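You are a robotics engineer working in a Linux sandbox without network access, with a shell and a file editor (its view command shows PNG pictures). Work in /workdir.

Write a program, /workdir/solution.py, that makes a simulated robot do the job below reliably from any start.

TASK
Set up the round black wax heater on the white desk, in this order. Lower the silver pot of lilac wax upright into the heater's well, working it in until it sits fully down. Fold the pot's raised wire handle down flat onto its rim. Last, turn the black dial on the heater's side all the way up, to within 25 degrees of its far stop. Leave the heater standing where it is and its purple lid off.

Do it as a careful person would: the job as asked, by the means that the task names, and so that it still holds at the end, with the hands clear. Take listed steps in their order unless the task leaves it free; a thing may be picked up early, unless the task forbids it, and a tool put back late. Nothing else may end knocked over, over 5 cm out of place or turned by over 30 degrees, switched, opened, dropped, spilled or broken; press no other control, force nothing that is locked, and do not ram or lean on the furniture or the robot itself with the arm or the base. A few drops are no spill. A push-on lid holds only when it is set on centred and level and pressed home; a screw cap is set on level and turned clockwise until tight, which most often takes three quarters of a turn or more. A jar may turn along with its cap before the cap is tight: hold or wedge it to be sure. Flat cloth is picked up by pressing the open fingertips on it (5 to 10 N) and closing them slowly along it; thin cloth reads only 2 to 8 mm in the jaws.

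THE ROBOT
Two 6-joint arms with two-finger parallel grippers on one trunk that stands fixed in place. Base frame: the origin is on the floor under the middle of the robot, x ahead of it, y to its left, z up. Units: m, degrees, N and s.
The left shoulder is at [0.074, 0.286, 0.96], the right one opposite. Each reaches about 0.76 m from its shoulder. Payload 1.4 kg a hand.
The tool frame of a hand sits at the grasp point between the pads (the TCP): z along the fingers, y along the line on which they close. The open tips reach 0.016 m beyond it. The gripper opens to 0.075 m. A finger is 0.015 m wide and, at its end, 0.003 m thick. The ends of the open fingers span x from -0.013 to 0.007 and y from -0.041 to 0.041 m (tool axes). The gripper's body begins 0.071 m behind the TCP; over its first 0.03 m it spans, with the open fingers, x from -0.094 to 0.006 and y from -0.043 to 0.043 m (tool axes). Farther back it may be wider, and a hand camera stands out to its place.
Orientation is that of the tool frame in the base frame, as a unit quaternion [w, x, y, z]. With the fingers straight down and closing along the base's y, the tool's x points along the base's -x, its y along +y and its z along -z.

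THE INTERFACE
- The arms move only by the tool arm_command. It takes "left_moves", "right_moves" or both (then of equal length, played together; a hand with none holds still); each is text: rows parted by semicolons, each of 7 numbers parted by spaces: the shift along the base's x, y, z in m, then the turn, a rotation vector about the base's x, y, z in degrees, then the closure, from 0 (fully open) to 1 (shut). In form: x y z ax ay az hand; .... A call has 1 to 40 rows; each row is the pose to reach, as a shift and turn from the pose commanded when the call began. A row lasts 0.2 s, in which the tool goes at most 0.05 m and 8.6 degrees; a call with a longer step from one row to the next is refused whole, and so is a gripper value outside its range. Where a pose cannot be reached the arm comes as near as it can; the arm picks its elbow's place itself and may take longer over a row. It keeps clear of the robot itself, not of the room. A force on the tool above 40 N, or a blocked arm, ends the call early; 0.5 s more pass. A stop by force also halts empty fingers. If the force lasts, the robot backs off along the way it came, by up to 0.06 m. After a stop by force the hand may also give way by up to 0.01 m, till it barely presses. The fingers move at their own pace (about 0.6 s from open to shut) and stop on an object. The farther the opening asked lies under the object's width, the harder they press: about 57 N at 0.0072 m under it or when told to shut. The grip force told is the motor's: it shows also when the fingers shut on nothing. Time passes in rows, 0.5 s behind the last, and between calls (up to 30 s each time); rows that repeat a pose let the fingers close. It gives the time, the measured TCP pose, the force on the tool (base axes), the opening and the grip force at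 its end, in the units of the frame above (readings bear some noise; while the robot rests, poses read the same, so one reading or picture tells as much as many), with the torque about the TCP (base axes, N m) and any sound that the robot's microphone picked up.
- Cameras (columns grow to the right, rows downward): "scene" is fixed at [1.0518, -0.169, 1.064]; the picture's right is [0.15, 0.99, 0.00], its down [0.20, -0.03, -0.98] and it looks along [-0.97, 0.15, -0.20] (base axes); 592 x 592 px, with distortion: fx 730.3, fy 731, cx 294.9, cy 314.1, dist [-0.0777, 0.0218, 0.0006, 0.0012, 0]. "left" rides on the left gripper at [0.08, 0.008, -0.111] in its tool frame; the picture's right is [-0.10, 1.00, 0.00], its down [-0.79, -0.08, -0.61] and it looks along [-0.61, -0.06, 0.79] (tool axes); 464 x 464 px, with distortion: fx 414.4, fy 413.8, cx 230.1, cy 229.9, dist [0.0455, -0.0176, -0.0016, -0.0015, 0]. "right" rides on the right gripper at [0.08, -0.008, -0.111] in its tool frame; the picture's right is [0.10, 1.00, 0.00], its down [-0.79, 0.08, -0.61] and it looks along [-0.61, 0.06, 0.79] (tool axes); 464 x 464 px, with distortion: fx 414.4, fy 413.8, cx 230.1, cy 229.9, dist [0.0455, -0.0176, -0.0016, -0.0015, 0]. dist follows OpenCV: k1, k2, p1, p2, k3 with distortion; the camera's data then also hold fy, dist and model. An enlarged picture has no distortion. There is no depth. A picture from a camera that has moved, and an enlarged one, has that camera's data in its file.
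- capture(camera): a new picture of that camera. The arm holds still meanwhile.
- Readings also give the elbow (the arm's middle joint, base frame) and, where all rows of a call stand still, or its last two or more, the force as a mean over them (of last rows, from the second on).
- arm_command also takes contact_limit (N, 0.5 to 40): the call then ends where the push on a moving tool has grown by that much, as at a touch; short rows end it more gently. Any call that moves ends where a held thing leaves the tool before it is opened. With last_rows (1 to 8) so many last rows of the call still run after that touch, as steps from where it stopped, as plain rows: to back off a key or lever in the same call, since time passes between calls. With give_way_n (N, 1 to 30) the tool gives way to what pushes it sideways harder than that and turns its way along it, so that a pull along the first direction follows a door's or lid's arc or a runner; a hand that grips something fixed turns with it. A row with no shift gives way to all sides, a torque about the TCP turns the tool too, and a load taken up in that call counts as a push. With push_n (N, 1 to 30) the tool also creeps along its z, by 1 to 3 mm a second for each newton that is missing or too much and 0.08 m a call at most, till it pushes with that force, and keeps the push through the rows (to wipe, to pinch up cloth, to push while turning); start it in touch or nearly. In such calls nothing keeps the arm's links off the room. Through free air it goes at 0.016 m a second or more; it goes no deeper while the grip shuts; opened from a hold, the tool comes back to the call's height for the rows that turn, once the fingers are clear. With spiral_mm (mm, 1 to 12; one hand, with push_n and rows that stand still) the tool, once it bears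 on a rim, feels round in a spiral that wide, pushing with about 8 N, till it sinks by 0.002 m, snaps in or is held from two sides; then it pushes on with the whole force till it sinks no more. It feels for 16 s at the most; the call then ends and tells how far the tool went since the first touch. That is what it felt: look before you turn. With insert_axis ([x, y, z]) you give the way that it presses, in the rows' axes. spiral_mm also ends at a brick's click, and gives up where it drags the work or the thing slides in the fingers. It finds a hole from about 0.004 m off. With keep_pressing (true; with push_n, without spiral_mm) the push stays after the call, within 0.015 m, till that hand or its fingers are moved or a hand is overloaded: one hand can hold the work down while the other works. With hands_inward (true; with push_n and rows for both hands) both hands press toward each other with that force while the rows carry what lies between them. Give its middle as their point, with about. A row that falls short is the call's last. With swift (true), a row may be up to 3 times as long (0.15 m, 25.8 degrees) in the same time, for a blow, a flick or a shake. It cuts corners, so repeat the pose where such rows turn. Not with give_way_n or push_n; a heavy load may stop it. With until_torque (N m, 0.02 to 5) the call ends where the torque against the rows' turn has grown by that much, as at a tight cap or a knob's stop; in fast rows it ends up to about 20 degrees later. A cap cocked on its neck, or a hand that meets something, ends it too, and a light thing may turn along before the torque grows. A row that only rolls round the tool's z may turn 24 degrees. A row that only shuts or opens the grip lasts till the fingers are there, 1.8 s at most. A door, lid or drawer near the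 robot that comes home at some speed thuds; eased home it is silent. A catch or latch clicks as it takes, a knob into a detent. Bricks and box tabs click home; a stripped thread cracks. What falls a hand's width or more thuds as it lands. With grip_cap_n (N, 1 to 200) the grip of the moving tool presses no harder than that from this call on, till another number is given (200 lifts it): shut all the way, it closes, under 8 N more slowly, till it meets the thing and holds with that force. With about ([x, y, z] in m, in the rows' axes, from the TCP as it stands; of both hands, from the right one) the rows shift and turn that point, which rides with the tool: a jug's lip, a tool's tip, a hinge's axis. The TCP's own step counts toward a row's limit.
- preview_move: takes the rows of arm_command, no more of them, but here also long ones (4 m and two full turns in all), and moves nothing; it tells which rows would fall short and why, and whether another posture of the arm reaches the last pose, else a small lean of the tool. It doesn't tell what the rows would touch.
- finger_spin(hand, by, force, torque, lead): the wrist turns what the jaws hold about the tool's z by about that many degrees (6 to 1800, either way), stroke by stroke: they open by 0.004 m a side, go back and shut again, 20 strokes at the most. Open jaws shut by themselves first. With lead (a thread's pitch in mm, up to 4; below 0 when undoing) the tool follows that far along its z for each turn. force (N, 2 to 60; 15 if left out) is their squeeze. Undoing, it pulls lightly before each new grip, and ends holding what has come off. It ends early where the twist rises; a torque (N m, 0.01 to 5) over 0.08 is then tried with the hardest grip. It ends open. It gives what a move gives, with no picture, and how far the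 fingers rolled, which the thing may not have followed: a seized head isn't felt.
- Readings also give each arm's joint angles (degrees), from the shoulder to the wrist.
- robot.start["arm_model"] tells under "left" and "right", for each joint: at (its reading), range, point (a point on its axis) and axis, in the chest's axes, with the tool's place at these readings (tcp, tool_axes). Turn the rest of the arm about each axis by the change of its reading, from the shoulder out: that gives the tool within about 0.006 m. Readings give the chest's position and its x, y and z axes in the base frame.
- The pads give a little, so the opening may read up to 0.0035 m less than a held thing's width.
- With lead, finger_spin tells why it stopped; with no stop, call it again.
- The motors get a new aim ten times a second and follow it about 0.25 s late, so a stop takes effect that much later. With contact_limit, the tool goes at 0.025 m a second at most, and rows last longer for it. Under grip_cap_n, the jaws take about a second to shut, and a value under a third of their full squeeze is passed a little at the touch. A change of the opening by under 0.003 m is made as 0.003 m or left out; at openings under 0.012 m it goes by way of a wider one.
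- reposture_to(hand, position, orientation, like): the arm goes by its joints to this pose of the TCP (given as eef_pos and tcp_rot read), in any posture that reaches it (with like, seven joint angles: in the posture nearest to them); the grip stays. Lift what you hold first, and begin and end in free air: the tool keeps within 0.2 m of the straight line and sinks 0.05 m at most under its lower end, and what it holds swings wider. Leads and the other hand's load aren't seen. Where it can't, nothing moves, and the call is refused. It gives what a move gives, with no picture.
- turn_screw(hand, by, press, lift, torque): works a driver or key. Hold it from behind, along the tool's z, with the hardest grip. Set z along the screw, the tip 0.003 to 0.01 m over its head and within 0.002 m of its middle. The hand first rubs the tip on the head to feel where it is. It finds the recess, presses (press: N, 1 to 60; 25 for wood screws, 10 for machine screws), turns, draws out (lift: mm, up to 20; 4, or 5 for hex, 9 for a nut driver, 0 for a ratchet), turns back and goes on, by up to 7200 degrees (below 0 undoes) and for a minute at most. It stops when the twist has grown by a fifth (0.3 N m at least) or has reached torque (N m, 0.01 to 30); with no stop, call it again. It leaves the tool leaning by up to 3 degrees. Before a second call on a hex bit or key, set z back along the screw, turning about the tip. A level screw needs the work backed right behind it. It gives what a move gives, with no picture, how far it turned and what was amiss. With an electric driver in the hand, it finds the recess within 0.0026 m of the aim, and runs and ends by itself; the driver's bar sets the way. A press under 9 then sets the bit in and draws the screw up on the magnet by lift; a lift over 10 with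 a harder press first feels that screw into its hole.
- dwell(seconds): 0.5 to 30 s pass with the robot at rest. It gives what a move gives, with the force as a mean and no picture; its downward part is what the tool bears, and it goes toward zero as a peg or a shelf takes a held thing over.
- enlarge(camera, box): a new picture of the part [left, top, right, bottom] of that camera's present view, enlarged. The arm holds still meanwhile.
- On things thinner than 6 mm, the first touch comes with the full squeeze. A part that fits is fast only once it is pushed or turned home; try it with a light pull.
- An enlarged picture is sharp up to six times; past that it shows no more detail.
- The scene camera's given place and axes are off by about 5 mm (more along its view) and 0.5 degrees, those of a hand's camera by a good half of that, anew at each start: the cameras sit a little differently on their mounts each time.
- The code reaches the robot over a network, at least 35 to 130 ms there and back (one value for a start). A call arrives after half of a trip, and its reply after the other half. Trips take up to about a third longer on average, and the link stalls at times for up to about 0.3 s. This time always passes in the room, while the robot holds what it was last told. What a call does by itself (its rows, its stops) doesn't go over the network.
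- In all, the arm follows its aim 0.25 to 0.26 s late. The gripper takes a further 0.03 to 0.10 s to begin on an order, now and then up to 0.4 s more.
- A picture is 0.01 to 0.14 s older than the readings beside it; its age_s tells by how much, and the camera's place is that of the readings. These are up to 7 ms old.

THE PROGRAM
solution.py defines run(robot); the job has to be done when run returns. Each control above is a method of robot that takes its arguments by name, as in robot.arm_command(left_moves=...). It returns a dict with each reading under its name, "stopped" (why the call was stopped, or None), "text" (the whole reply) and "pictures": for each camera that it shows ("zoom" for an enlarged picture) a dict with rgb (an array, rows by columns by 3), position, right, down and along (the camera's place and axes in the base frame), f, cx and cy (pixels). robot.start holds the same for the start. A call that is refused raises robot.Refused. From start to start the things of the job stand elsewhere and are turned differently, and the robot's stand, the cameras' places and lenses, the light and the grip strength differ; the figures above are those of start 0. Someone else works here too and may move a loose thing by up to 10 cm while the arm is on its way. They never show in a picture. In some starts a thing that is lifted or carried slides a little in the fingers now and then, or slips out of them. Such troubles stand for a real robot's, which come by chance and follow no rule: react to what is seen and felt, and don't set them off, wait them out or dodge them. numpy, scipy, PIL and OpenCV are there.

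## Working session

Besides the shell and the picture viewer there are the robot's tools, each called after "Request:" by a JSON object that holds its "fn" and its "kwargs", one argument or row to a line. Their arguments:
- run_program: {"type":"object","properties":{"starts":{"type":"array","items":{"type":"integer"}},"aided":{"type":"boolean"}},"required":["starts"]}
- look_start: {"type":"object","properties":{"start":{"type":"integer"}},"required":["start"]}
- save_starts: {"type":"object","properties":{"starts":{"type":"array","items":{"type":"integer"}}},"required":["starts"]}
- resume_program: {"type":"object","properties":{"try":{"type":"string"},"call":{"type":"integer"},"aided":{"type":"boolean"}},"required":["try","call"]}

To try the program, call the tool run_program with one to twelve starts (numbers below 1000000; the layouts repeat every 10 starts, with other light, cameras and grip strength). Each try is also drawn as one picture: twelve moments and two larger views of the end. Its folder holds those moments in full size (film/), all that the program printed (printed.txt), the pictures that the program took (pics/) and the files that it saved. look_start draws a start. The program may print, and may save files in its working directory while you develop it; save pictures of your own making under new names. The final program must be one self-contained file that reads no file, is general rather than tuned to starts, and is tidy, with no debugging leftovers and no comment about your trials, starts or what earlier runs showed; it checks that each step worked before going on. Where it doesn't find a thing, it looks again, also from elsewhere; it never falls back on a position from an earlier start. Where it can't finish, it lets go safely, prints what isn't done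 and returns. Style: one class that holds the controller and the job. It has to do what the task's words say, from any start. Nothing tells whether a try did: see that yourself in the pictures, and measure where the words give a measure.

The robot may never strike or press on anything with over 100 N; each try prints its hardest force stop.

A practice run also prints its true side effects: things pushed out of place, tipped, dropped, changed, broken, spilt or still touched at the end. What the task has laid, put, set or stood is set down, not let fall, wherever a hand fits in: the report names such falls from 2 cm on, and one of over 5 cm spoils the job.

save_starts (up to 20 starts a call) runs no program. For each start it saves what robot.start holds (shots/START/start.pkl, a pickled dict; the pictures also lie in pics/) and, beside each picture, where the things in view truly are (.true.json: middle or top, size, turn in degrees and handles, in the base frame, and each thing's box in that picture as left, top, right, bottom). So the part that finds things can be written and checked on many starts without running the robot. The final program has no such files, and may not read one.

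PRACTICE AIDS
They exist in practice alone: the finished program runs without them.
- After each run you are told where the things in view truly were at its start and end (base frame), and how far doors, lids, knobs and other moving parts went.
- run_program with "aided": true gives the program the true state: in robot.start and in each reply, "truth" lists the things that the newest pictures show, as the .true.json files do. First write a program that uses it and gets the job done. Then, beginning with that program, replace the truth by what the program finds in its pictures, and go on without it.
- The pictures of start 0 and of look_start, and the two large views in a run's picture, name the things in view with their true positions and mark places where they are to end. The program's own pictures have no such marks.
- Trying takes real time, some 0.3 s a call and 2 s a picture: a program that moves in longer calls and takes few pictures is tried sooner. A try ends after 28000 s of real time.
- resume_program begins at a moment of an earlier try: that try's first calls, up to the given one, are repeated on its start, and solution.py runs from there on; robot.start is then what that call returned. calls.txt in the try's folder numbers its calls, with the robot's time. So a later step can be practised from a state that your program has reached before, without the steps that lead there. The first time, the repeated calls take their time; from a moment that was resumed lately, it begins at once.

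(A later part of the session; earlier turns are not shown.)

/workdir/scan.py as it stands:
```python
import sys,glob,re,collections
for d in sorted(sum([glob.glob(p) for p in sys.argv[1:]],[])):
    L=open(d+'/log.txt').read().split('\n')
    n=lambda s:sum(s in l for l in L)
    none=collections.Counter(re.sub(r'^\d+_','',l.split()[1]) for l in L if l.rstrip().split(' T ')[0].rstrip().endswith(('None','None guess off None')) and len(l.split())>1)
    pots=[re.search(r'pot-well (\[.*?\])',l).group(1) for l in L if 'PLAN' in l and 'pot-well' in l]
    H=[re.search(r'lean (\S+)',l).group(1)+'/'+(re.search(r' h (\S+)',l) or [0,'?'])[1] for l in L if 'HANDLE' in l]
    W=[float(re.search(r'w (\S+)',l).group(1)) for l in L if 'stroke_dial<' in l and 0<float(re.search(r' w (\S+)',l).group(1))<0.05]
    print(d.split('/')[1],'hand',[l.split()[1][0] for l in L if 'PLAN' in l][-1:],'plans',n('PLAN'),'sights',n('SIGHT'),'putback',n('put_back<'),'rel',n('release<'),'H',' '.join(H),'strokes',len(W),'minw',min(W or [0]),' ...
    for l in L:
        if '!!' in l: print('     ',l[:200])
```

Request:
{"fn": "run_program", "kwargs": {
  "starts": [49,39,42,40,44,36,38,37],
  "aided": true
}}

```text
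start 49: the program ran to its end; ended at 211 s after 143 calls; force stops 0; side effects: none; picture: runs/018_start49/film.png
truly, at the start (base frame, m): wax pot middle [0.602, -0.131, 0.773], turned 31.0 degrees; wax heater well top [0.417, 0.001, 0.764], turned -45.0 degrees; pot handle middle [0.602, -0.131, 0.846], turned to 90.0 degrees (shut 0.0, open 100.0); heater dial middle [0.455, -0.085, 0.786], turned to 0.0 degrees (shut 0.0, open 240.0); wax heater lid middle [0.255, 0.212, 0.76], turned -45.0 degrees; wax heater middle [0.417, 0.001, 0.783], turned -45.0 degrees; wax heater cord middle [0.487, 0.052, 0.747]; wax heater plug middle [0.533, 0.113, 0.76], turned -27.0 degrees; round mouse mat middle [0.564, 0.178, 0.741], turned -45.0 degrees; mouse middle [0.554, 0.235, 0.761], turned -37.0 degrees; mouse cord middle [0.541, 0.279, 0.752]; screw middle [0.348, 0.411, 0.742], turned -25.0 degrees; silver striped mouse middle [0.614, 0.185, 0.761], turned -31.0 degrees
truly, at the end (base frame, m): wax pot middle [0.421, 0.0, 0.797], turned 38.0 degrees; wax heater well top [0.418, 0.001, 0.764], turned -45.0 degrees; pot handle middle [0.398, 0.028, 0.834], turned to 0.8 degrees (shut 0.0, open 100.0); heater dial middle [0.456, -0.085, 0.786], turned to 240.0 degrees (shut 0.0, open 240.0); screw middle [0.348, 0.411, 0.742], turned -25.0 degrees; wax heater lid middle [0.255, 0.212, 0.76], turned -45.0 degrees; fixing kit box middle [0.36, 0.597, 0.762], turned -48.0 degrees; fuse box cover middle [0.438, 0.668, 0.815], turned -47.0 degrees; letter middle [0.417, 0.683, 0.829], its own corners [[0.237, 0.655, 0.828], [0.383, 0.504, 0.829], [0.597, 0.711, 0.829], [0.451, 0.862, 0.828]], 100% lying open; mouse cord middle [0.541,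 0.279, 0.752]; wax heater middle [0.418, 0.001, 0.783], turned -45.0 degrees; mouse middle [0.554, 0.235, 0.761], turned -37.0 degrees; empty fuse box middle [0.438, 0.668, 0.771], turned -47.0 degrees; round mouse mat middle [0.564, 0.178, 0.741], turned -45.0 degrees; wax heater plug middle [0.534, 0.113, 0.76], turned -27.0 degrees; scooter handlebar middle [0.45, -0.642, 0.791], turned to 0.1 degrees (shut 0.0, open -66.0)
truly, parts that move: pot handle turns from 0 (shut) to 100 (open) degrees: 90 at the start, 0.8 to 96.7 on the way, 0.8 at the end; heater dial turns from 0 (shut) to 240 (open) degrees: 0 at the start, 0 to 240 on the way, 240 at the end; ctrl key slides from 0 (shut) to 3 (open) mm: -0 at the start, -0 to -0 on the way, -0 at the end; fn key slides from 0 (shut) to 3 (open) mm: -0 at the start, -0 to -0 on the way, -0 at the end; alt key slides from 0 (shut) to 3 (open) mm: -0 at the start, -0 to -0 on the way, -0 at the end; shift key slides from 0 (shut) to 3 (open) mm: -0 at the start, -0 to -0 on the way, -0 at the end; z key slides from 0 (shut) to 3 (open) mm: -0 at the start, -0 to -0 on the way, -0 at the end; x key slides from 0 (shut) to 3 (open) mm: -0 at the start, -0 to -0 on the way, -0 at the end
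The fingers slipped off the dial.
Done: the pot is seated, its handle is flat and the dial is turned up.

start 39: the program ran to its end; ended at 236 s after 165 calls; force stops 0; side effects: none; picture: runs/018_start39/film.png
truly, at the start (base frame, m): wax pot middle [0.602, -0.131, 0.773], turned 31.0 degrees; wax heater well top [0.417, 0.002, 0.764], turned -45.0 degrees; pot handle middle [0.602, -0.131, 0.846], turned to 90.0 degrees (shut 0.0, open 100.0); heater dial middle [0.455, -0.085, 0.786], turned to 0.0 degrees (shut 0.0, open 240.0); wax heater lid middle [0.254, 0.212, 0.76], turned -45.0 degrees; wax heater middle [0.417, 0.002, 0.783], turned -45.0 degrees; wax heater cord middle [0.487, 0.052, 0.747]; wax heater plug middle [0.533, 0.113, 0.76], turned -27.0 degrees; mouse middle [0.554, 0.235, 0.761], turned -37.0 degrees; round mouse mat middle [0.564, 0.178, 0.741], turned -45.0 degrees; screw middle [0.299, 0.377, 0.742], turned -37.0 degrees; mouse cord middle [0.541, 0.279, 0.752]; screw middle [0.313, 0.398, 0.742], turned -42.0 degrees; silver striped mouse middle [0.614, 0.186, 0.761], turned -31.0 degrees; narrow paint brush middle [0.631, 0.328, 0.773], turned -48.0 degrees
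truly, at the end (base frame, m): wax pot middle [0.418, 0.001, 0.797], turned 36.0 degrees; wax heater well top [0.414, -0.001, 0.764], turned -47.0 degrees; pot handle middle [0.396, 0.03, 0.834], turned to 1.9 degrees (shut 0.0, open 100.0); heater dial middle [0.449, -0.089, 0.786], turned to 240.0 degrees (shut 0.0, open 240.0); screw middle [0.299, 0.377, 0.742], turned -37.0 degrees; screw middle [0.313, 0.398, 0.742], turned -42.0 degrees; wax heater lid middle [0.254, 0.212, 0.76], turned -45.0 degrees; lacquer tin lid middle [0.561, 0.534, 0.888], turned -51.0 degrees; fixing kit box middle [0.36, 0.597, 0.762], turned -47.0 degrees; lacquer tin middle [0.561, 0.534, 0.854], turned -51.0 degrees; brake lever middle [0.187, -0.61, 1.069], turned to -0.0 degrees (shut 0.0, open 20.0); fuse box cover middle [0.437, 0.668, 0.815], turned -47.0 degrees; mouse cord middle [0.541, 0.279, 0.752]; letter middle [0.417, 0.683, 0.829], its own corners [[0.237, 0.656, 0.828], [0.383, 0.505, 0.829], [0.597, 0.711, 0.829], [0.451, 0.862, 0.828]], 100% lying open; wax heater middle [0.414, -0.001, 0.783], turned -47.0 degrees; primer tin middle [0.561, 0.534, 0.778], turned -51.0 degrees
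truly, parts that move: pot handle turns from 0 (shut) to 100 (open) degrees: 90 at the start, 1.9 to 94.8 on the way, 1.9 at the end; heater dial turns from 0 (shut) to 240 (open) degrees: 0 at the start, 0 to 240 on the way, 240 at the end; ctrl key slides from 0 (shut) to 3 (open) mm: -0 at the start, -0 to -0 on the way, -0 at the end; fn key slides from 0 (shut) to 3 (open) mm: -0 at the start, -0 to -0 on the way, -0 at the end; alt key slides from 0 (shut) to 3 (open) mm: -0 at the start, -0 to -0 on the way, -0 at the end; shift key slides from 0 (shut) to 3 (open) mm: -0 at the start, -0 to -0 on the way, -0 at the end; z key slides from 0 (shut) to 3 (open) mm: -0 at the start, -0 to -0 on the way, -0 at the end; x key slides from 0 (shut) to 3 (open) mm: -0 at the start, -0 to -0 on the way, -0 at the end
The pot slipped out of the fingers.
Done: the pot is seated, its handle is flat and the dial is turned up.

start 42: the program ran to its end; ended at 247 s after 186 calls; force stops 0; side effects: none; picture: runs/018_start42/film.png
truly, at the start (base frame, m): wax pot middle [0.639, -0.113, 0.773], turned -143.0 degrees; wax heater well top [0.417, 0.072, 0.764], turned -45.0 degrees; pot handle middle [0.639, -0.113, 0.846], turned to 90.0 degrees (shut 0.0, open 100.0); heater dial middle [0.455, -0.014, 0.786], turned to 0.0 degrees (shut 0.0, open 240.0); wax heater middle [0.417, 0.072, 0.783], turned -45.0 degrees; wax heater lid middle [0.255, 0.283, 0.76], turned -45.0 degrees; wax heater cord middle [0.487, 0.123, 0.747]; wax heater plug middle [0.533, 0.183, 0.76], turned -27.0 degrees; round mouse mat middle [0.564, 0.249, 0.741], turned -45.0 degrees; scooter handlebar middle [0.45, -0.571, 0.791], turned to 0.1 degrees (shut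 0.0, open -66.0); mouse middle [0.554, 0.306, 0.761], turned -37.0 degrees; silver striped mouse middle [0.614, 0.256, 0.761], turned -31.0 degrees; mouse cord middle [0.541, 0.349, 0.752]
truly, at the end (base frame, m): wax pot middle [0.418, 0.074, 0.797], turned -138.0 degrees; wax heater well top [0.415, 0.073, 0.764], turned -46.0 degrees; pot handle middle [0.442, 0.047, 0.833], turned to -0.0 degrees (shut 0.0, open 100.0); heater dial middle [0.452, -0.014, 0.786], turned to 240.0 degrees (shut 0.0, open 240.0); wax heater lid middle [0.255, 0.283, 0.76], turned -45.0 degrees; mouse cord middle [0.541, 0.349, 0.752]; mouse middle [0.554, 0.306, 0.761], turned -37.0 degrees; scooter handlebar middle [0.45, -0.571, 0.791], turned to 0.1 degrees (shut 0.0, open -66.0); wax heater plug middle [0.534, 0.183, 0.76], turned -27.0 degrees; round mouse mat middle [0.564, 0.249, 0.741], turned -45.0 degrees; wax heater middle [0.415, 0.073, 0.783], turned -46.0 degrees; wax heater cord middle [0.488, 0.123, 0.747]; primer tin middle [0.561, 0.605, 0.778], turned -51.0 degrees; silver striped mouse middle [0.614, 0.256, 0.761], turned -31.0 degrees
truly, parts that move: pot handle turns from 0 (shut) to 100 (open) degrees: 90 at the start, -0 to 100 on the way, -0 at the end; heater dial turns from 0 (shut) to 240 (open) degrees: 0 at the start, 0 to 240 on the way, 240 at the end; scooter handlebar turns from 0 (shut) to -66 (open) degrees: 0.1 at the start, 0.1 to 0.1 on the way, 0.1 at the end; fn key slides from 0 (shut) to 3 (open) mm: -0 at the start, -0 to -0 on the way, -0 at the end; ctrl key slides from 0 (shut) to 3 (open) mm: -0 at the start, -0 to -0 on the way, -0 at the end; alt key slides from 0 (shut) to 3 (open) mm: -0 at the start, -0 to -0 on the way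, -0 at the end; space key slides from 0 (shut) to 3 (open) mm: -0 at the start, -0 to -0 on the way, -0 at the end; z key slides from 0 (shut) to 3 (open) mm: -0 at the start, -0 to -0 on the way, -0 at the end
The fingers missed the pot's handle.
Done: the pot is seated, its handle is flat and the dial is turned up.

start 40: the program ran to its end; ended at 217 s after 151 calls; force stops 0; side effects: none; picture: runs/018_start40/film.png
truly, at the start (base frame, m): wax pot middle [0.493, -0.115, 0.773], turned 146.0 degrees; wax heater well top [0.382, 0.037, 0.764], turned -45.0 degrees; pot handle middle [0.493, -0.115, 0.846], turned to 90.0 degrees (shut 0.0, open 100.0); heater dial middle [0.42, -0.049, 0.786], turned to 0.0 degrees (shut 0.0, open 240.0); wax heater middle [0.382, 0.037, 0.783], turned -45.0 degrees; wax heater cord middle [0.452, 0.087, 0.747]; wax heater lid middle [0.219, 0.248, 0.76], turned -45.0 degrees; wax heater plug middle [0.498, 0.148, 0.76], turned -27.0 degrees; round mouse mat middle [0.529, 0.214, 0.741], turned -45.0 degrees; mouse middle [0.519, 0.27, 0.761], turned -37.0 degrees; scooter handlebar middle [0.414, -0.607, 0.791], turned to 0.1 degrees (shut 0.0, open -66.0); mouse cord middle [0.506, 0.314, 0.752]
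truly, at the end (base frame, m): wax pot middle [0.381, 0.039, 0.797], turned -132.0 degrees; wax heater well top [0.379, 0.037, 0.764], turned -47.0 degrees; pot handle middle [0.408, 0.015, 0.833], turned to 0.3 degrees (shut 0.0, open 100.0); heater dial middle [0.414, -0.051, 0.786], turned to 238.1 degrees (shut 0.0, open 240.0); screw middle [0.264, 0.412, 0.742], turned -37.0 degrees; wax heater lid middle [0.219, 0.248, 0.76], turned -45.0 degrees; mouse cord middle [0.506, 0.314, 0.752]; mouse middle [0.519, 0.27, 0.761], turned -37.0 degrees; wax heater middle [0.379, 0.037, 0.783], turned -47.0 degrees; round mouse mat middle [0.529, 0.214, 0.741], turned -45.0 degrees; wax heater plug middle [0.499, 0.148, 0.76], turned -27.0 degrees; scooter handlebar middle [0.414, -0.607, 0.791], turned to 0.1 degrees (shut 0.0, open -66.0); wax heater cord middle [0.453, 0.088, 0.747]
truly, parts that move: pot handle turns from 0 (shut) to 100 (open) degrees: 90 at the start, 0.3 to 100 on the way, 0.3 at the end; heater dial turns from 0 (shut) to 240 (open) degrees: 0 at the start, 0 to 238.1 on the way, 238.1 at the end; scooter handlebar turns from 0 (shut) to -66 (open) degrees: 0.1 at the start, 0.1 to 0.1 on the way, 0.1 at the end; space key slides from 0 (shut) to 3 (open) mm: -0 at the start, -0 to -0 on the way, -0 at the end; b key slides from 0 (shut) to 3 (open) mm: -0 at the start, -0 to -0 on the way, -0 at the end; right alt key slides from 0 (shut) to 3 (open) mm: -0 at the start, -0 to -0 on the way, -0 at the end; carton flap turns from 0 (shut) to 170 (open) degrees: 26.9 at the start, 26.9 to 26.9 on the way, 26.9 at the end; ctrl key slides from 0 (shut) to 3 (open) mm: -0 at the start, -0 to -0 on the way, -0 at the end
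Done: the pot is seated, its handle is flat and the dial is turned up.

start 44: the program ran to its end; ended at 226 s after 151 calls; force stops 0; side effects: none; picture: runs/018_start44/film.png
truly, at the start (base frame, m): wax pot middle [0.665, -0.006, 0.773], turned 138.0 degrees; wax heater well top [0.382, 0.107, 0.764], turned -45.0 degrees; pot handle middle [0.665, -0.006, 0.846], turned to 90.0 degrees (shut 0.0, open 100.0); heater dial middle [0.42, 0.021, 0.786], turned to 0.0 degrees (shut 0.0, open 240.0); wax heater middle [0.382, 0.107, 0.783], turned -45.0 degrees; wax heater cord middle [0.452, 0.158, 0.747]; wax heater plug middle [0.498, 0.219, 0.76], turned -27.0 degrees; wax heater lid middle [0.219, 0.318, 0.76], turned -45.0 degrees; round mouse mat middle [0.529, 0.284, 0.741], turned -45.0 degrees; mouse middle [0.519, 0.341, 0.761], turned -37.0 degrees; silver striped mouse middle [0.578, 0.291, 0.761], turned -31.0 degrees; mouse cord middle [0.506, 0.385, 0.752]
truly, at the end (base frame, m): wax pot middle [0.383, 0.104, 0.797], turned 150.0 degrees; wax heater well top [0.381, 0.106, 0.764], turned -46.0 degrees; pot handle middle [0.364, 0.072, 0.833], turned to -0.0 degrees (shut 0.0, open 100.0); heater dial middle [0.417, 0.019, 0.786], turned to 238.3 degrees (shut 0.0, open 240.0); wax heater lid middle [0.219, 0.318, 0.76], turned -45.0 degrees; screw middle [0.313, 0.518, 0.742], turned -25.0 degrees; mouse cord middle [0.506, 0.385, 0.752]; mouse middle [0.519, 0.341, 0.761], turned -37.0 degrees; scooter handlebar middle [0.414, -0.536, 0.791], turned to 0.1 degrees (shut 0.0, open -66.0); wax heater plug middle [0.499, 0.219, 0.76], turned -27.0 degrees; round mouse mat middle [0.529, 0.284, 0.741],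 turned -45.0 degrees; wax heater middle [0.381, 0.106, 0.783], turned -46.0 degrees; wax heater cord middle [0.453, 0.158, 0.747]; silver striped mouse middle [0.578, 0.291, 0.761], turned -31.0 degrees; old modem middle [0.617, 0.433, 0.754], turned -48.0 degrees
truly, parts that move: pot handle turns from 0 (shut) to 100 (open) degrees: 90 at the start, -0 to 100 on the way, -0 at the end; heater dial turns from 0 (shut) to 240 (open) degrees: 0 at the start, 0 to 238.3 on the way, 238.3 at the end; ctrl key slides from 0 (shut) to 3 (open) mm: -0 at the start, -0 to -0 on the way, -0 at the end; fn key slides from 0 (shut) to 3 (open) mm: -0 at the start, -0 to -0 on the way, -0 at the end; shift key slides from 0 (shut) to 3 (open) mm: -0 at the start, -0 to -0 on the way, -0 at the end; alt key slides from 0 (shut) to 3 (open) mm: -0 at the start, -0 to -0 on the way, -0 at the end; caps key slides from 0 (shut) to 3 (open) mm: -0 at the start, -0 to -0 on the way, -0 at the end; z key slides from 0 (shut) to 3 (open) mm: -0 at the start, -0 to -0 on the way, -0 at the end
Done: the pot is seated, its handle is flat and the dial is turned up.

start 36: the program ran to its end; ended at 249 s after 178 calls; force stops 0; side effects: none; picture: runs/018_start36/film.png
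truly, at the start (base frame, m): wax pot middle [0.682, -0.041, 0.773], turned 158.0 degrees; wax heater well top [0.417, 0.072, 0.764], turned -45.0 degrees; pot handle middle [0.682, -0.041, 0.846], turned to 90.0 degrees (shut 0.0, open 100.0); heater dial middle [0.455, -0.014, 0.786], turned to 0.0 degrees (shut 0.0, open 240.0); wax heater middle [0.417, 0.072, 0.783], turned -45.0 degrees; wax heater lid middle [0.254, 0.283, 0.76], turned -45.0 degrees; wax heater cord middle [0.487, 0.123, 0.747]; wax heater plug middle [0.533, 0.184, 0.76], turned -27.0 degrees; round mouse mat middle [0.564, 0.249, 0.741], turned -45.0 degrees; mouse middle [0.554, 0.306, 0.761], turned -37.0 degrees
truly, at the end (base frame, m): wax pot middle [0.416, 0.07, 0.797], turned 147.0 degrees; wax heater well top [0.413, 0.071, 0.764], turned -47.0 degrees; pot handle middle [0.396, 0.04, 0.834], turned to 1.6 degrees (shut 0.0, open 100.0); heater dial middle [0.448, -0.016, 0.786], turned to 240.0 degrees (shut 0.0, open 240.0); wax heater lid middle [0.254, 0.283, 0.76], turned -45.0 degrees; screw middle [0.348, 0.482, 0.742], turned -25.0 degrees; mouse cord middle [0.541, 0.35, 0.752]; mouse middle [0.554, 0.306, 0.761], turned -37.0 degrees; scooter handlebar middle [0.45, -0.571, 0.791], turned to 0.1 degrees (shut 0.0, open -66.0); wax heater plug middle [0.534, 0.183, 0.76], turned -27.0 degrees; round mouse mat middle [0.564, 0.249, 0.741], turned -45.0 degrees; wax heater middle [0.413, 0.071, 0.783], turned -47.0 degrees; wax heater cord middle [0.488, 0.123, 0.747]; primer tin middle [0.56, 0.605, 0.778], turned -51.0 degrees; silver striped mouse middle [0.614, 0.256, 0.761], turned -31.0 degrees; fuse box cover middle [0.437, 0.739, 0.815], turned -47.0 degrees
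truly, parts that move: pot handle turns from 0 (shut) to 100 (open) degrees: 90 at the start, 1.6 to 100 on the way, 1.6 at the end; heater dial turns from 0 (shut) to 240 (open) degrees: 0 at the start, 0 to 240 on the way, 240 at the end; ctrl key slides from 0 (shut) to 3 (open) mm: -0 at the start, -0 to -0 on the way, -0 at the end; fn key slides from 0 (shut) to 3 (open) mm: -0 at the start, -0 to -0 on the way, -0 at the end; alt key slides from 0 (shut) to 3 (open) mm: -0 at the start, -0 to -0 on the way, -0 at the end; z key slides from 0 (shut) to 3 (open) mm: -0 at the start, -0 to -0 on the way, -0 at the end; shift key slides from 0 (shut) to 3 (open) mm: -0 at the start, -0 to -0 on the way, -0 at the end; x key slides from 0 (shut) to 3 (open) mm: -0 at the start, -0 to -0 on the way, -0 at the end
Done: the pot is seated, its handle is flat and the dial is turned up.

start 38: the program ran to its end; ended at 253 s after 165 calls; force stops 0; side effects: none; picture: runs/018_start38/film.png
truly, at the start (base frame, m): wax pot middle [0.657, -0.153, 0.773], turned 96.0 degrees; wax heater well top [0.417, 0.001, 0.764], turned -45.0 degrees; pot handle middle [0.657, -0.153, 0.846], turned to 90.0 degrees (shut 0.0, open 100.0); heater dial middle [0.455, -0.085, 0.786], turned to 0.0 degrees (shut 0.0, open 240.0); wax heater middle [0.417, 0.001, 0.783], turned -45.0 degrees; wax heater lid middle [0.255, 0.212, 0.76], turned -45.0 degrees; wax heater cord middle [0.487, 0.052, 0.747]; wax heater plug middle [0.533, 0.113, 0.76], turned -27.0 degrees; round mouse mat middle [0.564, 0.178, 0.741], turned -45.0 degrees; mouse middle [0.554, 0.235, 0.761], turned -37.0 degrees; mouse cord middle [0.541, 0.279, 0.752]; silver striped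 mouse middle [0.614, 0.185, 0.761], turned -31.0 degrees
truly, at the end (base frame, m): wax pot middle [0.416, 0.003, 0.797], turned 44.0 degrees; wax heater well top [0.416, 0.001, 0.764], turned -45.0 degrees; pot handle middle [0.391, 0.029, 0.833], turned to -0.0 degrees (shut 0.0, open 100.0); heater dial middle [0.454, -0.085, 0.786], turned to 240.0 degrees (shut 0.0, open 240.0); wax heater lid middle [0.255, 0.212, 0.76], turned -45.0 degrees; fuse box cover middle [0.438, 0.668, 0.815], turned -47.0 degrees; mouse cord middle [0.541, 0.279, 0.752]; letter middle [0.417, 0.683, 0.829], its own corners [[0.237, 0.655, 0.828], [0.383, 0.504, 0.829], [0.597, 0.711, 0.829], [0.451, 0.862, 0.828]], 100% lying open; wax heater middle [0.416, 0.001, 0.783], turned -45.0 degrees; primer tin middle [0.561, 0.534, 0.778], turned -51.0 degrees; mouse middle [0.554, 0.235, 0.761], turned -37.0 degrees; empty fuse box middle [0.438, 0.668, 0.771], turned -47.0 degrees; round mouse mat middle [0.564, 0.178, 0.741], turned -45.0 degrees; wax heater plug middle [0.534, 0.113, 0.761], turned -27.0 degrees; silver striped mouse middle [0.614, 0.185, 0.761], turned -31.0 degrees; scooter handlebar middle [0.45, -0.642, 0.791], turned to 0.1 degrees (shut 0.0, open -66.0)
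truly, parts that move: pot handle turns from 0 (shut) to 100 (open) degrees: 90 at the start, -0 to 90 on the way, -0 at the end; heater dial turns from 0 (shut) to 240 (open) degrees: 0 at the start, 0 to 240 on the way, 240 at the end; space key slides from 0 (shut) to 3 (open) mm: -0 at the start, -0 to -0 on the way, -0 at the end; n key slides from 0 (shut) to 3 (open) mm: -0 at the start, -0 to -0 on the way, -0 at the end; fn key slides from 0 (shut) to 3 (open) mm: -0 at the start, -0 to -0 on the way, -0 at the end; ctrl key slides from 0 (shut) to 3 (open) mm: -0 at the start, -0 to -0 on the way, -0 at the end; alt key slides from 0 (shut) to 3 (open) mm: -0 at the start, -0 to -0 on the way, -0 at the end; shift key slides from 0 (shut) to 3 (open) mm: -0 at the start, -0 to -0 on the way, -0 at the end
The fingers slipped off the dial.
The fingers slipped off the dial.
The fingers slipped off the dial.
Done: the pot is seated, its handle is flat and the dial is turned up.

start 37: the program ran to its end; ended at 192 s after 139 calls; force stops 0; side effects: none; picture: runs/018_start37/film.png
truly, at the start (base frame, m): wax pot middle [0.581, -0.052, 0.773], turned 25.0 degrees; wax heater well top [0.382, 0.037, 0.764], turned -45.0 degrees; pot handle middle [0.581, -0.052, 0.846], turned to 90.0 degrees (shut 0.0, open 100.0); heater dial middle [0.42, -0.05, 0.786], turned to 0.0 degrees (shut 0.0, open 240.0); wax heater middle [0.382, 0.037, 0.783], turned -45.0 degrees; wax heater cord middle [0.452, 0.087, 0.747]; wax heater plug middle [0.498, 0.148, 0.76], turned -27.0 degrees; round mouse mat middle [0.529, 0.214, 0.741], turned -45.0 degrees; mouse middle [0.519, 0.27, 0.761], turned -37.0 degrees; silver striped mouse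 middle [0.578, 0.221, 0.761], turned -31.0 degrees; mouse cord middle [0.506, 0.314, 0.752]; narrow paint brush middle [0.596, 0.363, 0.773], turned -48.0 degrees
truly, at the end (base frame, m): wax pot middle [0.382, 0.037, 0.797], turned 45.0 degrees; wax heater well top [0.379, 0.035, 0.764], turned -47.0 degrees; pot handle middle [0.356, 0.063, 0.834], turned to 0.9 degrees (shut 0.0, open 100.0); heater dial middle [0.414, -0.053, 0.786], turned to 240.0 degrees (shut 0.0, open 240.0); lacquer tin middle [0.526, 0.57, 0.854], turned -51.0 degrees; mouse cord middle [0.506, 0.314, 0.752]; fixing kit box middle [0.325, 0.633, 0.762], turned -48.0 degrees; mouse middle [0.519, 0.27, 0.761], turned -37.0 degrees; primer tin middle [0.525, 0.569, 0.778], turned -51.0 degrees; carton flap middle [0.651, 0.491, 0.97], turned to 26.9 degrees (shut 0.0, open 170.0); fuse box cover middle [0.402, 0.704, 0.815], turned -47.0 degrees; letter middle [0.382, 0.718, 0.829], its own corners [[0.202, 0.691, 0.828], [0.348, 0.54, 0.829], [0.562, 0.746, 0.829], [0.416, 0.897, 0.828]], 100% lying open; narrow paint brush middle [0.596, 0.363, 0.773], turned -48.0 degrees; round mouse mat middle [0.529, 0.214, 0.741], turned -45.0 degrees; wax heater middle [0.379, 0.035, 0.783], turned -47.0 degrees; narrow paint brush middle [0.61, 0.39, 0.773], turned -50.0 degrees
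truly, parts that move: pot handle turns from 0 (shut) to 100 (open) degrees: 90 at the start, 0.9 to 96.7 on the way, 0.9 at the end; heater dial turns from 0 (shut) to 240 (open) degrees: 0 at the start, 0 to 240 on the way, 240 at the end; carton flap turns from 0 (shut) to 170 (open) degrees: 26.9 at the start, 26.9 to 26.9 on the way, 26.9 at the end; ctrl key slides from 0 (shut) to 3 (open) mm: -0 at the start, -0 to -0 on the way, -0 at the end; fn key slides from 0 (shut) to 3 (open) mm: -0 at the start, -0 to -0 on the way, -0 at the end; alt key slides from 0 (shut) to 3 (open) mm: -0 at the start, -0 to -0 on the way, -0 at the end; shift key slides from 0 (shut) to 3 (open) mm: -0 at the start, -0 to -0 on the way, -0 at the end; z key slides from 0 (shut) to 3 (open) mm: -0 at the start, -0 to -0 on the way, -0 at the end
Done: the pot is seated, its handle is flat and the dial is turned up.
```

```bash
cd /workdir && python3 scan.py 'runs/018*' | cut -c1-230; for d in runs/018*; do echo $d; grep -E 'HANDLE|push_handle<' $d/log.txt | awk '/HANDLE/{n=0; for(i=1;i<=NF;i++) if($i=="h") printf "   h=%s %s %s\n", $(i+1), $(i+3), $(i+4); next} {n++; if(n==4){sub(/.*fold_handle/,""); printf "%s", $0}}' | cut -c1-130; done
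```

```text
018_start36 hand ['l'] plans 3 sights 12 putback 0 rel 1 H -3.0/86.6 10.0/100.0 -22.5/67.0 -89.5/1.8 strokes 6 minw 0.0325 none {'s_see_pot_sight_pot': 1}   
018_start37 hand ['r'] plans 2 sights 9 putback 0 rel 1 H -0.5/91.0 19.5/70.0 89.5/1.2 strokes 5 minw 0.0328 none {'s_see_pot_examine': 1, 's_see_pot_sight_pot': 8}   
018_start38 hand ['r'] plans 2 sights 8 putback 0 rel 1 H 5.0/83.6 14.5/75.2 91.5/-0.0 strokes 7 minw 0.002 none {}   
         !! #104 stopped: stopped in row 6 (right hand): the held thing left the tool; the commanded pose is now the measured one stopped in row 6 (right hand): the held thing left the tool; the commanded p
         !! #125 stopped: stopped in row 10 (right hand): the held thing left the tool; the commanded pose is now the measured one stopped in row 10 (right hand): the held thing left the tool; the commanded
018_start39 hand ['r'] plans 4 sights 9 putback 0 rel 2 H 1.0/88.9 15.5/73.9 88.0/2.2 strokes 5 minw 0.0328 none {'l_see_pot_sight_pot': 1, 's_see_pot_sight_pot': 3, 'None': 1} moved [185.0 -133.0 -24.0] [208.0 -111.0 -24.0]
         !! #16 stopped: stopped in row 8 (right hand): the held thing left the tool; the commanded pose is now the measured one heard: thud stopped in row 8 (right hand): the held thing left the tool; the 
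018_start40 hand ['r'] plans 2 sights 8 putback 0 rel 1 H 2.0/91.6 9.5/100.0 -17.0/72.3 -91.5/0.6 strokes 5 minw 0.0328 none {}   
018_start42 hand ['r'] plans 4 sights 15 putback 0 rel 2 H 0.0/91.4 9.5/100.0 -17.0/73.8 -91.0/-0.0 strokes 5 minw 0.0328 none {'s_see_pot_sight_pot': 1, 'None': 1} moved [222.0 -185.0 -24.0] [288.0 -134.0 -24.0]
018_start44 hand ['l'] plans 2 sights 7 putback 0 rel 1 H -2.0/87.6 11.0/100.0 -28.0/60.9 -91.5/-0.0 strokes 5 minw 0.0328 none {}   
018_start49 hand ['r'] plans 2 sights 7 putback 0 rel 1 H 0.5/89.1 15.5/73.9 89.0/1.1 strokes 5 minw 0.0325 none {'s_see_pot_sight_pot': 2}   
runs/018_start36
   h=86.6 [0.417 0.072]
 [0.419 0.072 0.905] err [-1.2 -7.8 14.2] [-1. -1. -0.] F [-4.7, 0.2, 1.1] w 0.0    h=100.0 [0.417 0.072]
 [0.398 0.042 0.894] err [1.2 -0.8 8.2] [-0. -0. -0.] F [-1.7, 2.9, 0.8] w 0.0    h=67.0 [0.417 0.072]
 [0.382 0.007 0.843] err [7.1 -0.1 19.6] [-1. -2.  0.] F [0.3, 1.6, 3.4] w 0.0    h=1.8 [0.417 0.072]
runs/018_start37
   h=91.0 [0.382 0.037]
 [0.355 0.061 0.893] err [1.8 -1.8 -0.0] [-0.  1.  1.] F [-0.9, -3.7, 0.7] w 0.0    h=70.0 [0.382 0.037]
 [0.327 0.097 0.847] err [2.3 3.5 16.7] [ 2. -1.  0.] F [0.3, 0.9, 2.0] w 0.0    h=1.2 [0.382 0.037]
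runs/018_start38
   h=83.6 [0.417 0.001]
 [0.397 0.026 0.91 ] err [2.5 -0.0 10.5] [ 1. -0.  0.] F [-1.0, -3.2, 1.6] w 0.0    h=75.2 [0.417 0.001]
 [0.37  0.055 0.848] err [5.6 -0.6 10.0] [ 0. -1. -0.] F [0.7, 0.0, 4.0] w 0.0    h=-0.0 [0.417 0.001]
runs/018_start39
   h=88.9 [0.417 0.002]
 [0.399 0.01  0.89 ] err [0.2 -1.5 5.2] [1. 0. 0.] F [-2.7, -3.5, 0.2] w 0.0    h=73.9 [0.417 0.002]
 [0.376 0.047 0.839] err [2.6 2.7 15.3] [ 2. -1.  0.] F [0.5, -0.5, 1.8] w 0.0    h=2.2 [0.417 0.002]
runs/018_start40
   h=91.6 [0.382 0.037]
 [0.381 0.043 0.9  ] err [6.1 -3.3 12.6] [ 1. -1. -0.] F [0.2, -2.9, -0.1] w 0.0    h=100.0 [0.382 0.037]
 [0.391 0.031 0.887] err [-2.2 2.7 3.6] [-0. -1.  0.] F [-0.8, -1.6, 0.6] w 0.0    h=72.3 [0.382 0.037]
 [0.425 0.007 0.839] err [0.3 4.4 16.1] [ 0. -1.  0.] F [0.4, 0.9, 3.6] w 0.0    h=0.6 [0.382 0.037]
runs/018_start42
   h=91.4 [0.417 0.072]
 [0.413 0.073 0.891] err [8.6 -7.7 9.1] [-1. -1. -1.] F [-0.7, -4.7, 1.9] w 0.0    h=100.0 [0.417 0.072]
 [0.421 0.062 0.892] err [-0.7 1.4 7.3] [ 0. -1. -0.] F [-0.5, 0.3, 1.6] w 0.0    h=73.8 [0.417 0.072]
 [0.449 0.038 0.835] err [-1.2 6.4 10.9] [1. 0. 0.] F [-3.5, -1.7, 3.1] w 0.0    h=-0.0 [0.417 0.072]
runs/018_start44
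   h=87.6 [0.382 0.107]
 [0.377 0.113 0.893] err [-5.1 -4.5 2.4] [-0.  1. -0.] F [-5.0, -0.6, 2.2] w 0.0    h=100.0 [0.382 0.107]
 [0.362 0.089 0.882] err [-3.2 0.2 -0.5] [-0.  1. -0.] F [-0.8, 0.9, 1.4] w 0.0    h=60.9 [0.382 0.107]
 [0.347 0.054 0.844] err [3.5 0.6 22.1] [ 0. -1. -1.] F [-2.5, -1.3, 9.7] w 0.0    h=-0.0 [0.382 0.107]
runs/018_start49
   h=89.1 [0.417 0.001]
 [0.398 0.007 0.892] err [2.6 -0.0 4.7] [1. 0. 0.] F [-2.4, -3.2, 0.2] w 0.0    h=73.9 [0.417 0.001]
 [0.372 0.043 0.842] err [2.0 3.6 15.2] [ 1. -1.  0.] F [-2.0, -2.4, 2.6] w 0.0    h=1.1 [0.417 0.001]
```

```bash
cd /workdir && grep -n -E 'DIAL|stroke_dial|GRIP' runs/018_start38/log.txt | tail -n +3 | sed -e 's/T pot-well.*heater/ H/' | cut -c1-190 | head -64
```

```text
85: DIAL0 right [ 0.469 -0.095  0.796] angle -115 score 0.38 az 113.3  H [0.417 0.001] dial 0.0
88:  DIAL 030_r_see_dial_turn_dial ('[0.4 6.6 0.1]', '[459.5 -85.6 787.1]', 'angle -2 score 0.48')  H [0.417 0.001] dial 0.0
90:  DIAL 031_r_see_dial_turn_dial ('[0.5 1.6 1.7]', '[460.0 -84.0 788.8]', 'angle -6 score 0.60')  H [0.417 0.001] dial 0.0
93:  DIAL 032_r_see_dial_turn_dial ('[-5.1 -5.9 12.8]', '[455.0 -89.9 801.6]', 'angle -5 score 0.59')  H [0.417 0.001] dial 0.0
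95:  DIAL 033_r_see_dial_turn_dial ('[-0.1 2.7 2.4]', '[454.9 -87.2 804.1]', 'angle -6 score 0.59')  H [0.417 0.001] dial 0.0
96:#85 t118 r stroke_dial<turn_dial [ 0.453 -0.093  0.808] err [0.7 -0.7 -0.7] [-0.  0. -0.] F [3.4, -1.9, -2.5] w 0.0568 [0.417, 0.001]
97:#86 t121 r GRIP 1.0 w 0.0328 12.4 moved [-0.4 -0.2 -0.2]  H [0.418 0.002] dial 0.4
98:#87 t125 r stroke_dial<turn_dial [ 0.46  -0.091  0.796] err [-3.0 -2.4 2.2] [-1.  0. -0.] F [-6.5, -1.8, -1.3] w 0.0328 [0.416, 0.001]
99:#88 t127 r GRIP 0.25 w 0.0568 0.1 moved [2.7 1.2 0.0]  H [0.416 0.001] dial 51.9
100:#89 t128 r stroke_dial<turn_dial [ 0.47  -0.098  0.802] err [1.3 6.0 6.0] [ 0. -1.  0.] F [-5.2, -0.3, 0.7] w 0.0568 [0.416, 0.001]
102:  DIAL 034_r_see_dial_turn_dial ('[-0.2 -3.5 -0.1]', '[459.9 -87.5 788.7]', 'angle 47 score 0.61')  H [0.416 0.001] dial 51.9
104:  DIAL 035_r_see_dial_turn_dial ('[-0.5 0.6 -0.1]', '[454.2 -90.1 803.8]', 'angle 46 score 0.56')  H [0.416 0.001] dial 51.9
105:#94 t133 r stroke_dial<turn_dial [ 0.452 -0.097  0.809] err [-0.0 -1.4 0.5] [0. 0. 0.] F [2.9, -0.3, -2.1] w 0.0568 [0.416, 0.001]
106:#95 t138 r GRIP 1.0 w 0.0 39.0 moved [-4.0 -3.2 -4.7]  H [0.42  0.003] dial 51.9
107:#96 t139 r GRIP 0.25 w 0.056 0.0 moved [1.8 1.5 2.6]  H [0.42  0.003] dial 51.9
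108:#97 t140 r stroke_dial<turn_dial [ 0.456 -0.11   0.808] err [-0.2 3.5 1.7] [ 0. -0.  0.] F [-1.2, 1.7, -2.5] w 0.056 [0.42, 0.003]
110:  DIAL 036_r_see_dial_turn_dial ('[6.9 6.4 0.4]', '[466.8 -81.1 789.2]', 'angle 47 score 0.54')  H [0.42  0.003] dial 51.9
112:  DIAL 037_r_see_dial_turn_dial ('[0.6 -1.0 0.3]', '[462.0 -85.0 804.6]', 'angle 45 score 0.60')  H [0.42  0.003] dial 51.9
113:#102 t148 r stroke_dial<turn_dial [ 0.46  -0.09   0.808] err [0.8 -1.6 -0.7] [0. 0. 0.] F [3.1, 0.1, -1.9] w 0.056 [0.42, 0.003]
114:#103 t151 r GRIP 1.0 w 0.033 12.2 moved [-0.8 -0.1 0.2]  H [0.42  0.003] dial 52.8
116:#104 t154 r stroke_dial<turn_dial [ 0.455 -0.097  0.807] err [-8.9 -9.9 11.7] [ 12. -29.  -1.] F [2.2, 0.4, -0.6] w 0.002 [0.421, 0.004]
117:#105 t156 r GRIP 0.25 w 0.0565 0.1 moved [1.9 0.8 0.9]  H [0.421 0.004] dial 60.4
118:#106 t156 r stroke_dial<turn_dial [ 0.463 -0.11   0.81 ] err [-1.1 2.7 2.0] [-0. -1.  0.] F [-2.8, -0.2, 0.4] w 0.0565 [0.421, 0.004]
120:  DIAL 038_r_see_dial_turn_dial ('[3.3 2.0 -0.4]', '[470.1 -79.1 788.7]', 'angle 55 score 0.59')  H [0.421 0.004] dial 60.4
122:  DIAL 039_r_see_dial_turn_dial ('[0.1 -0.7 0.9]', '[465.0 -83.1 804.9]', 'angle 55 score 0.61')  H [0.421 0.004] dial 60.4
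123:#111 t164 r stroke_dial<turn_dial [ 0.462 -0.087  0.81 ] err [0.5 -2.1 0.7] [ 1.  0. -0.] F [3.3, 0.5, -3.1] w 0.0565 [0.421, 0.004]
124:#112 t164 r settle<stroke_dial [ 0.459 -0.086  0.809] err [-2.3 -0.8 -0.6] [0. 1. 0.] F [1.7, -1.3, -3.2] w 0.0565 
125:#113 t166 r settle<stroke_dial [ 0.461 -0.085  0.81 ] err [-0.5 0.1 0.9] [0. 0. 0.] F [1.1, -1.9, -1.5] w 0.0565 
126:#114 t168 r GRIP 1.0 w 0.0333 13.5 moved [0.2 0.1 -0.9]  H [0.422 0.004] dial 61.4
127:#115 t172 r stroke_dial<turn_dial [ 0.468 -0.083  0.799] err [2.5 0.5 3.0] [ 1. -1.  0.] F [-6.8, -1.2, -3.0] w 0.033 [0.42, 0.003]
128:#116 t174 r GRIP 0.25 w 0.056 0.1 moved [-0.2 0.3 0.1]  H [0.42  0.003] dial 112.2
129:#117 t175 r stroke_dial<turn_dial [ 0.476 -0.096  0.806] err [0.8 4.6 7.3] [ 0. -1. -0.] F [-6.6, -1.4, 0.8] w 0.056 [0.42, 0.003]
131:  DIAL 040_r_see_dial_turn_dial ('[-0.5 -3.3 -0.2]', '[469.6 -82.4 788.5]', 'angle 109 score 0.60')  H [0.42  0.003] dial 112.2
133:  DIAL 041_r_see_dial_turn_dial ('[-0.8 1.0 0.3]', '[463.6 -84.9 804.2]', 'angle 105 score 0.58')  H [0.42  0.003] dial 112.2
134:#122 t181 r stroke_dial<turn_dial [ 0.461 -0.088  0.809] err [1.6 -1.6 0.5] [0. 0. 0.] F [2.2, 0.2, -2.2] w 0.056 [0.42, 0.003]
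135:#123 t182 r settle<stroke_dial [ 0.458 -0.087  0.808] err [-1.2 -0.1 -0.2] [ 0. -0. -0.] F [0.9, 0.1, -2.8] w 0.056 
136:#124 t185 r GRIP 1.0 w 0.0338 13.1 moved [0.1 -0.4 0.0]  H [0.42  0.003] dial 112.2
138:#125 t188 r stroke_dial<turn_dial [ 0.465 -0.089  0.812] err [1.4 -4.8 16.9] [  6. -15.  -1.] F [3.0, 0.3, -0.7] w 0.0138 [0.42, 0.005]
139:#126 t189 r GRIP 0.25 w 0.0563 0.1 moved [0.7 -0.2 0.1]  H [0.42  0.005] dial 123.2
140:#127 t190 r stroke_dial<turn_dial [ 0.473 -0.106  0.814] err [-0.0 2.0 1.9] [ 0. -1.  0.] F [-5.0, -0.4, 1.0] w 0.0563 [0.42, 0.005]
142:  DIAL 042_r_see_dial_turn_dial ('[0.3 4.5 -0.0]', '[469.9 -77.8 788.5]', 'angle 117 score 0.56')  H [0.42  0.005] dial 123.2
144:  DIAL 043_r_see_dial_turn_dial ('[0.2 -0.7 1.2]', '[464.8 -81.7 805.2]', 'angle 117 score 0.63')  H [0.42  0.005] dial 123.2
145:#132 t197 r stroke_dial<turn_dial [ 0.461 -0.084  0.809] err [0.9 -2.2 -1.0] [0. 0. 0.] F [2.1, -0.4, -2.1] w 0.0563 [0.42, 0.005]
146:#133 t198 r settle<stroke_dial [ 0.46  -0.081  0.81 ] err [-0.5 1.1 0.5] [ 0. -0. -0.] F [4.4, -0.8, -2.0] w 0.0563 
147:#134 t201 r GRIP 1.0 w 0.0333 13.1 moved [-0.7 -0.8 -0.6]  H [0.421 0.005] dial 124.5
148:#135 t205 r stroke_dial<turn_dial [ 0.463 -0.081  0.798] err [-0.9 -0.4 2.3] [ 0. -1.  1.] F [-1.5, -0.9, -1.4] w 0.033 [0.418, 0.003]
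149:#136 t206 r GRIP 0.25 w 0.056 0.1 moved [0.2 0.1 0.2]  H [0.418 0.003] dial 174.0
150:#137 t207 r stroke_dial<turn_dial [ 0.474 -0.097  0.806] err [2.5 4.9 8.2] [ 0. -1. -0.] F [-6.8, -1.4, 0.8] w 0.056 [0.418, 0.003]
152:  DIAL 044_r_see_dial_turn_dial ('[-4.7 -5.4 -0.0]', '[465.1 -83.2 788.5]', 'angle 169 score 0.58')  H [0.418 0.003] dial 174.0
154:  DIAL 045_r_see_dial_turn_dial ('[-0.7 0.9 0.1]', '[459.3 -85.9 804.2]', 'angle 167 score 0.61')  H [0.418 0.003] dial 174.0
155:#142 t213 r stroke_dial<turn_dial [ 0.455 -0.087  0.808] err [0.2 -1.4 -0.8] [ 0.  0. -0.] F [2.7, -0.6, -2.4] w 0.056 [0.418, 0.003]
156:#143 t216 r GRIP 1.0 w 0.0338 13.4 moved [-0.3 -0.2 0.7]  H [0.418 0.003] dial 174.1
157:#144 t220 r stroke_dial<turn_dial [ 0.461 -0.085  0.799] err [1.6 -1.4 4.6] [ 0. -1.  0.] F [-6.2, -2.5, 0.7] w 0.0328 [0.417, 0.002]
158:#145 t222 r GRIP 0.25 w 0.0558 0.1 moved [0.0 0.1 -0.1]  H [0.417 0.002] dial 230.9
159:#146 t223 r stroke_dial<turn_dial [ 0.469 -0.101  0.804] err [-0.9 4.4 5.1] [ 0. -0. -0.] F [-6.8, -0.7, 0.6] w 0.0558 [0.417, 0.002]
161:  DIAL 046_r_see_dial_turn_dial ('[-1.9 -1.9 -0.1]', '[463.2 -85.1 788.4]', 'angle 227 score 0.59')  H [0.417 0.002] dial 230.9
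163:  DIAL 047_r_see_dial_turn_dial ('[-0.7 0.8 0.1]', '[457.3 -87.6 804.2]', 'angle 228 score 0.60')  H [0.417 0.002] dial 230.9
164:#151 t228 r stroke_dial<turn_dial [ 0.453 -0.089  0.811] err [0.7 -1.8 2.4] [ 1. -0.  0.] F [3.3, 0.1, -2.1] w 0.0558 [0.417, 0.002]
165:#152 t230 r settle<stroke_dial [ 0.452 -0.088  0.81 ] err [-0.2 -0.4 1.9] [ 0. -0.  0.] F [1.9, -0.5, -1.0] w 0.0558 
166:#153 t232 r GRIP 1.0 w 0.0335 14.1 moved [-0.5 -0.3 -1.1]  H [0.417 0.002] dial 231.2
167:#154 t234 r stroke_dial<turn_dial [ 0.451 -0.089  0.807] err [-0.4 -2.1 1.0] [-0. -1. -1.] F [-1.6, -1.2, 0.2] w 0.0335 [0.416, 0.001]
168:#155 t235 r GRIP 0.25 w 0.0565 0.1 moved [1.9 0.9 2.1]  H [0.416 0.001] dial 240.0
169:#156 t236 r stroke_dial<turn_dial [ 0.461 -0.105  0.813] err [-0.8 3.1 3.0] [ 0. -0.  0.] F [-3.0, -0.6, 0.6] w 0.0565 [0.416, 0.001]
171:  DIAL 048_r_see_dial_turn_dial ('[-4.0 0.3 -0.1]', '[459.2 -84.9 788.3]', 'angle 235 score 0.60')  H [0.416 0.001] dial 240.0
```

```bash
cd /workdir && sed -n 1,40p runs/018_start39/log.txt | cut -c1-230
```

```text
  WELL 002_s_see_well_examine ('1.00', '[9.9 0.4 -2.9]', '(-0.2 0.3)')
  POT  004_s_see_pot_examine ('0.68', '[5.9 -2.1 0.7]', '(0.2 0.5)') guess off [-1.8 -3.2 1.5]
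 PLAN right az 31 tilt 40 handle yaw 31 lean 0 score 0.61 T pot-well [185.0 -133.0 -24.0] tilt 0 yaw 31.0 h 90.0 heater [0.417 0.002] dial 0.0
#5 t6 l swing<look_at [0.36  0.165 1.003] err [0.4 -0.4 -2.7] [1. 1. 0.] F [2.7, -2.4, 2.2] w 0.075 
#6 t9 r swing<look_at [ 0.519 -0.187  0.918] err [-4.9 -0.1 2.1] [-0.  0. -0.] F [-5.4, -0.5, -0.8] w 0.075 
  POT  005_r_see_pot_take_pot ('0.94', '[-0.7 -0.4 8.1]', '(-0.4 -2.2)') guess off [-6.6 1.7 7.4]
 PLAN right az 32 tilt 36 handle yaw 30 lean -0 score 0.58 T pot-well [185.0 -133.0 -24.0] tilt 0 yaw 31.0 h 90.0 heater [0.417 0.002] dial 0.0
#8 t12 r take_pot<seat_pot [ 0.604 -0.139  0.872] err [3.7 -3.3 2.2] [ 0. -0.  1.] F [-8.2, -2.7, -0.8] w 0.075 
#9 t13 r settle<take_pot [ 0.605 -0.134  0.872] err [4.7 1.9 2.5] [ 0. -1. -0.] F [1.0, -1.2, 0.7] w 0.075 
#10 t14 r settle<take_pot [ 0.597 -0.136  0.863] err [-2.9 -0.1 -7.4] [-0.  1. -0.] F [1.9, 0.8, 0.9] w 0.075 
#11 t15 r settle<take_pot [ 0.597 -0.137  0.864] err [-2.5 -1.2 -6.1] [-0.  1. -0.] F [1.1, 0.8, -1.5] w 0.075 
#12 t16 r GRIP 1.0 w 0.0014 54.8 moved [0.0 1.5 0.9] 
  WELL 006_l_see_well_take_pot ('0.97', '[2.2 7.1 -7.8]', '(0.2 -1.4)')
#14 t18 r take_pot<seat_pot [ 0.588 -0.138  0.879] err [-9.8 -2.5 -20.7] [-1.  3. -0.] F [-1.5, -1.2, -5.0] w 0.0014 
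#15 t19 r settle<take_pot [ 0.598 -0.137  0.898] err [0.4 -1.1 -1.9] [-0.  1.  0.] F [-2.3, -0.3, -5.5] w 0.0014 
   !! #16 stopped: stopped in row 8 (right hand): the held thing left the tool; the commanded pose is now the measured one heard: thud stopped in row 8 (right hand): the held thing left the tool; the commanded pose is now the meas
#16 t22 r take_pot<seat_pot [ 0.601 -0.127  1.017] err [11.3 3.3 29.9] [ 0. -5.  0.] F [0.4, 0.6, 0.2] w 0.0 
#17 t23 r GRIP 0.0 w 0.075 0.1 moved [0.1 -0.2 -0.1] 
#18 t25 r release<take_pot [ 0.568 -0.136  1.089] err [-1.9 -0.2 4.5] [ 0. -1.  0.] F [-3.2, -0.6, -0.6] w 0.075 
  POT  007_l_see_pot_sight_pot None guess off None
  POT  008_s_see_pot_sight_pot None guess off None
 SIGHT None T pot-well [208.0 -111.0 -24.0] tilt 0 yaw 20.0 h 88.1 heater [0.417 0.002] dial 0.0
  POT  010_s_see_pot_examine ('0.51', '[-24.6 -32.4 21.8]', '(1.4 -0.5)') guess off [9.0 8.8 -5.7]
#25 t32 l swing<park [0.298 0.386 0.999] err [3.1 0.6 -1.0] [-0. -0. -1.] F [2.6, 0.7, 1.4] w 0.075 
#26 t34 r swing<look_at [ 0.402 -0.188  0.985] err [3.3 1.2 -7.6] [-0.  1. -0.] F [5.8, 0.8, 2.8] w 0.075 
  POT  014_r_see_pot_examine ('0.90', '[-2.8 0.5 13.0]', '(0.2 -1.9)') guess off [1.4 0.6 -0.8]
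 PLAN right az 20 tilt 40 handle yaw 18 lean 1 score 0.51 T pot-well [208.0 -111.0 -24.0] tilt 0 yaw 20.0 h 88.1 heater [0.417 0.002] dial 0.0
#29 t40 l swing<look_at [0.355 0.168 1.007] err [-4.2 2.3 1.2] [0. 0. 1.] F [-2.8, 2.0, -1.3] w 0.075 
#30 t42 r swing<look_at [ 0.526 -0.147  0.935] err [-3.5 -1.6 6.8] [-0. -0.  0.] F [-7.5, -3.2, -1.5] w 0.075 
  POT  015_r_see_pot_take_pot ('0.91', '[-0.8 4.0 7.0]', '(-0.5 -2.5)') guess off [2.0 3.5 -6.0]
 PLAN right az 21 tilt 41 handle yaw 18 lean 1 score 0.70 T pot-well [208.0 -111.0 -24.0] tilt 0 yaw 20.0 h 88.1 heater [0.417 0.002] dial 0.0
#32 t45 r take_pot<seat_pot [ 0.623 -0.11   0.871] err [0.2 1.2 1.9] [-0. -0.  0.] F [-6.5, -2.0, -0.7] w 0.075 
#33 t46 r settle<take_pot [ 0.624 -0.11   0.869] err [1.4 1.4 0.2] [ 0. -0.  0.] F [-7.4, -1.7, -0.7] w 0.075 
#34 t47 r settle<take_pot [ 0.623 -0.111  0.869] err [0.2 0.3 -0.2] [-0.  0.  0.] F [-9.0, -2.4, -1.5] w 0.075 
#35 t49 r GRIP 1.0 w 0.0022 55.1 moved [0.8 0.5 0.5] 
  WELL 016_l_see_well_take_pot ('0.96', '[0.3 5.3 -7.9]', '(0.2 -1.4)')
#37 t50 r take_pot<seat_pot [ 0.61  -0.115  0.874] err [-13.5 -4.2 -30.5] [-1.  4.  0.] F [-3.7, -1.6, -5.0] w 0.0022 
#38 t52 r settle<take_pot [ 0.622 -0.111  0.898] err [-1.6 -0.7 -6.1] [-0.  1. -0.] F [-11.5, -2.5, -5.3] w 0.0022 
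#39 t54 r take_pot<seat_pot [ 0.615 -0.102  1.004] err [6.3 -0.1 13.2] [ 0. -2.  0.] F [-7.3, -3.8, -5.7] w 0.0022 
#40 t55 r settle<take_pot [ 0.609 -0.102  0.983] err [-0.0 -0.2 -8.2] [-0.  1. -0.] F [7.1, 1.0, -1.0] w 0.0022 
```

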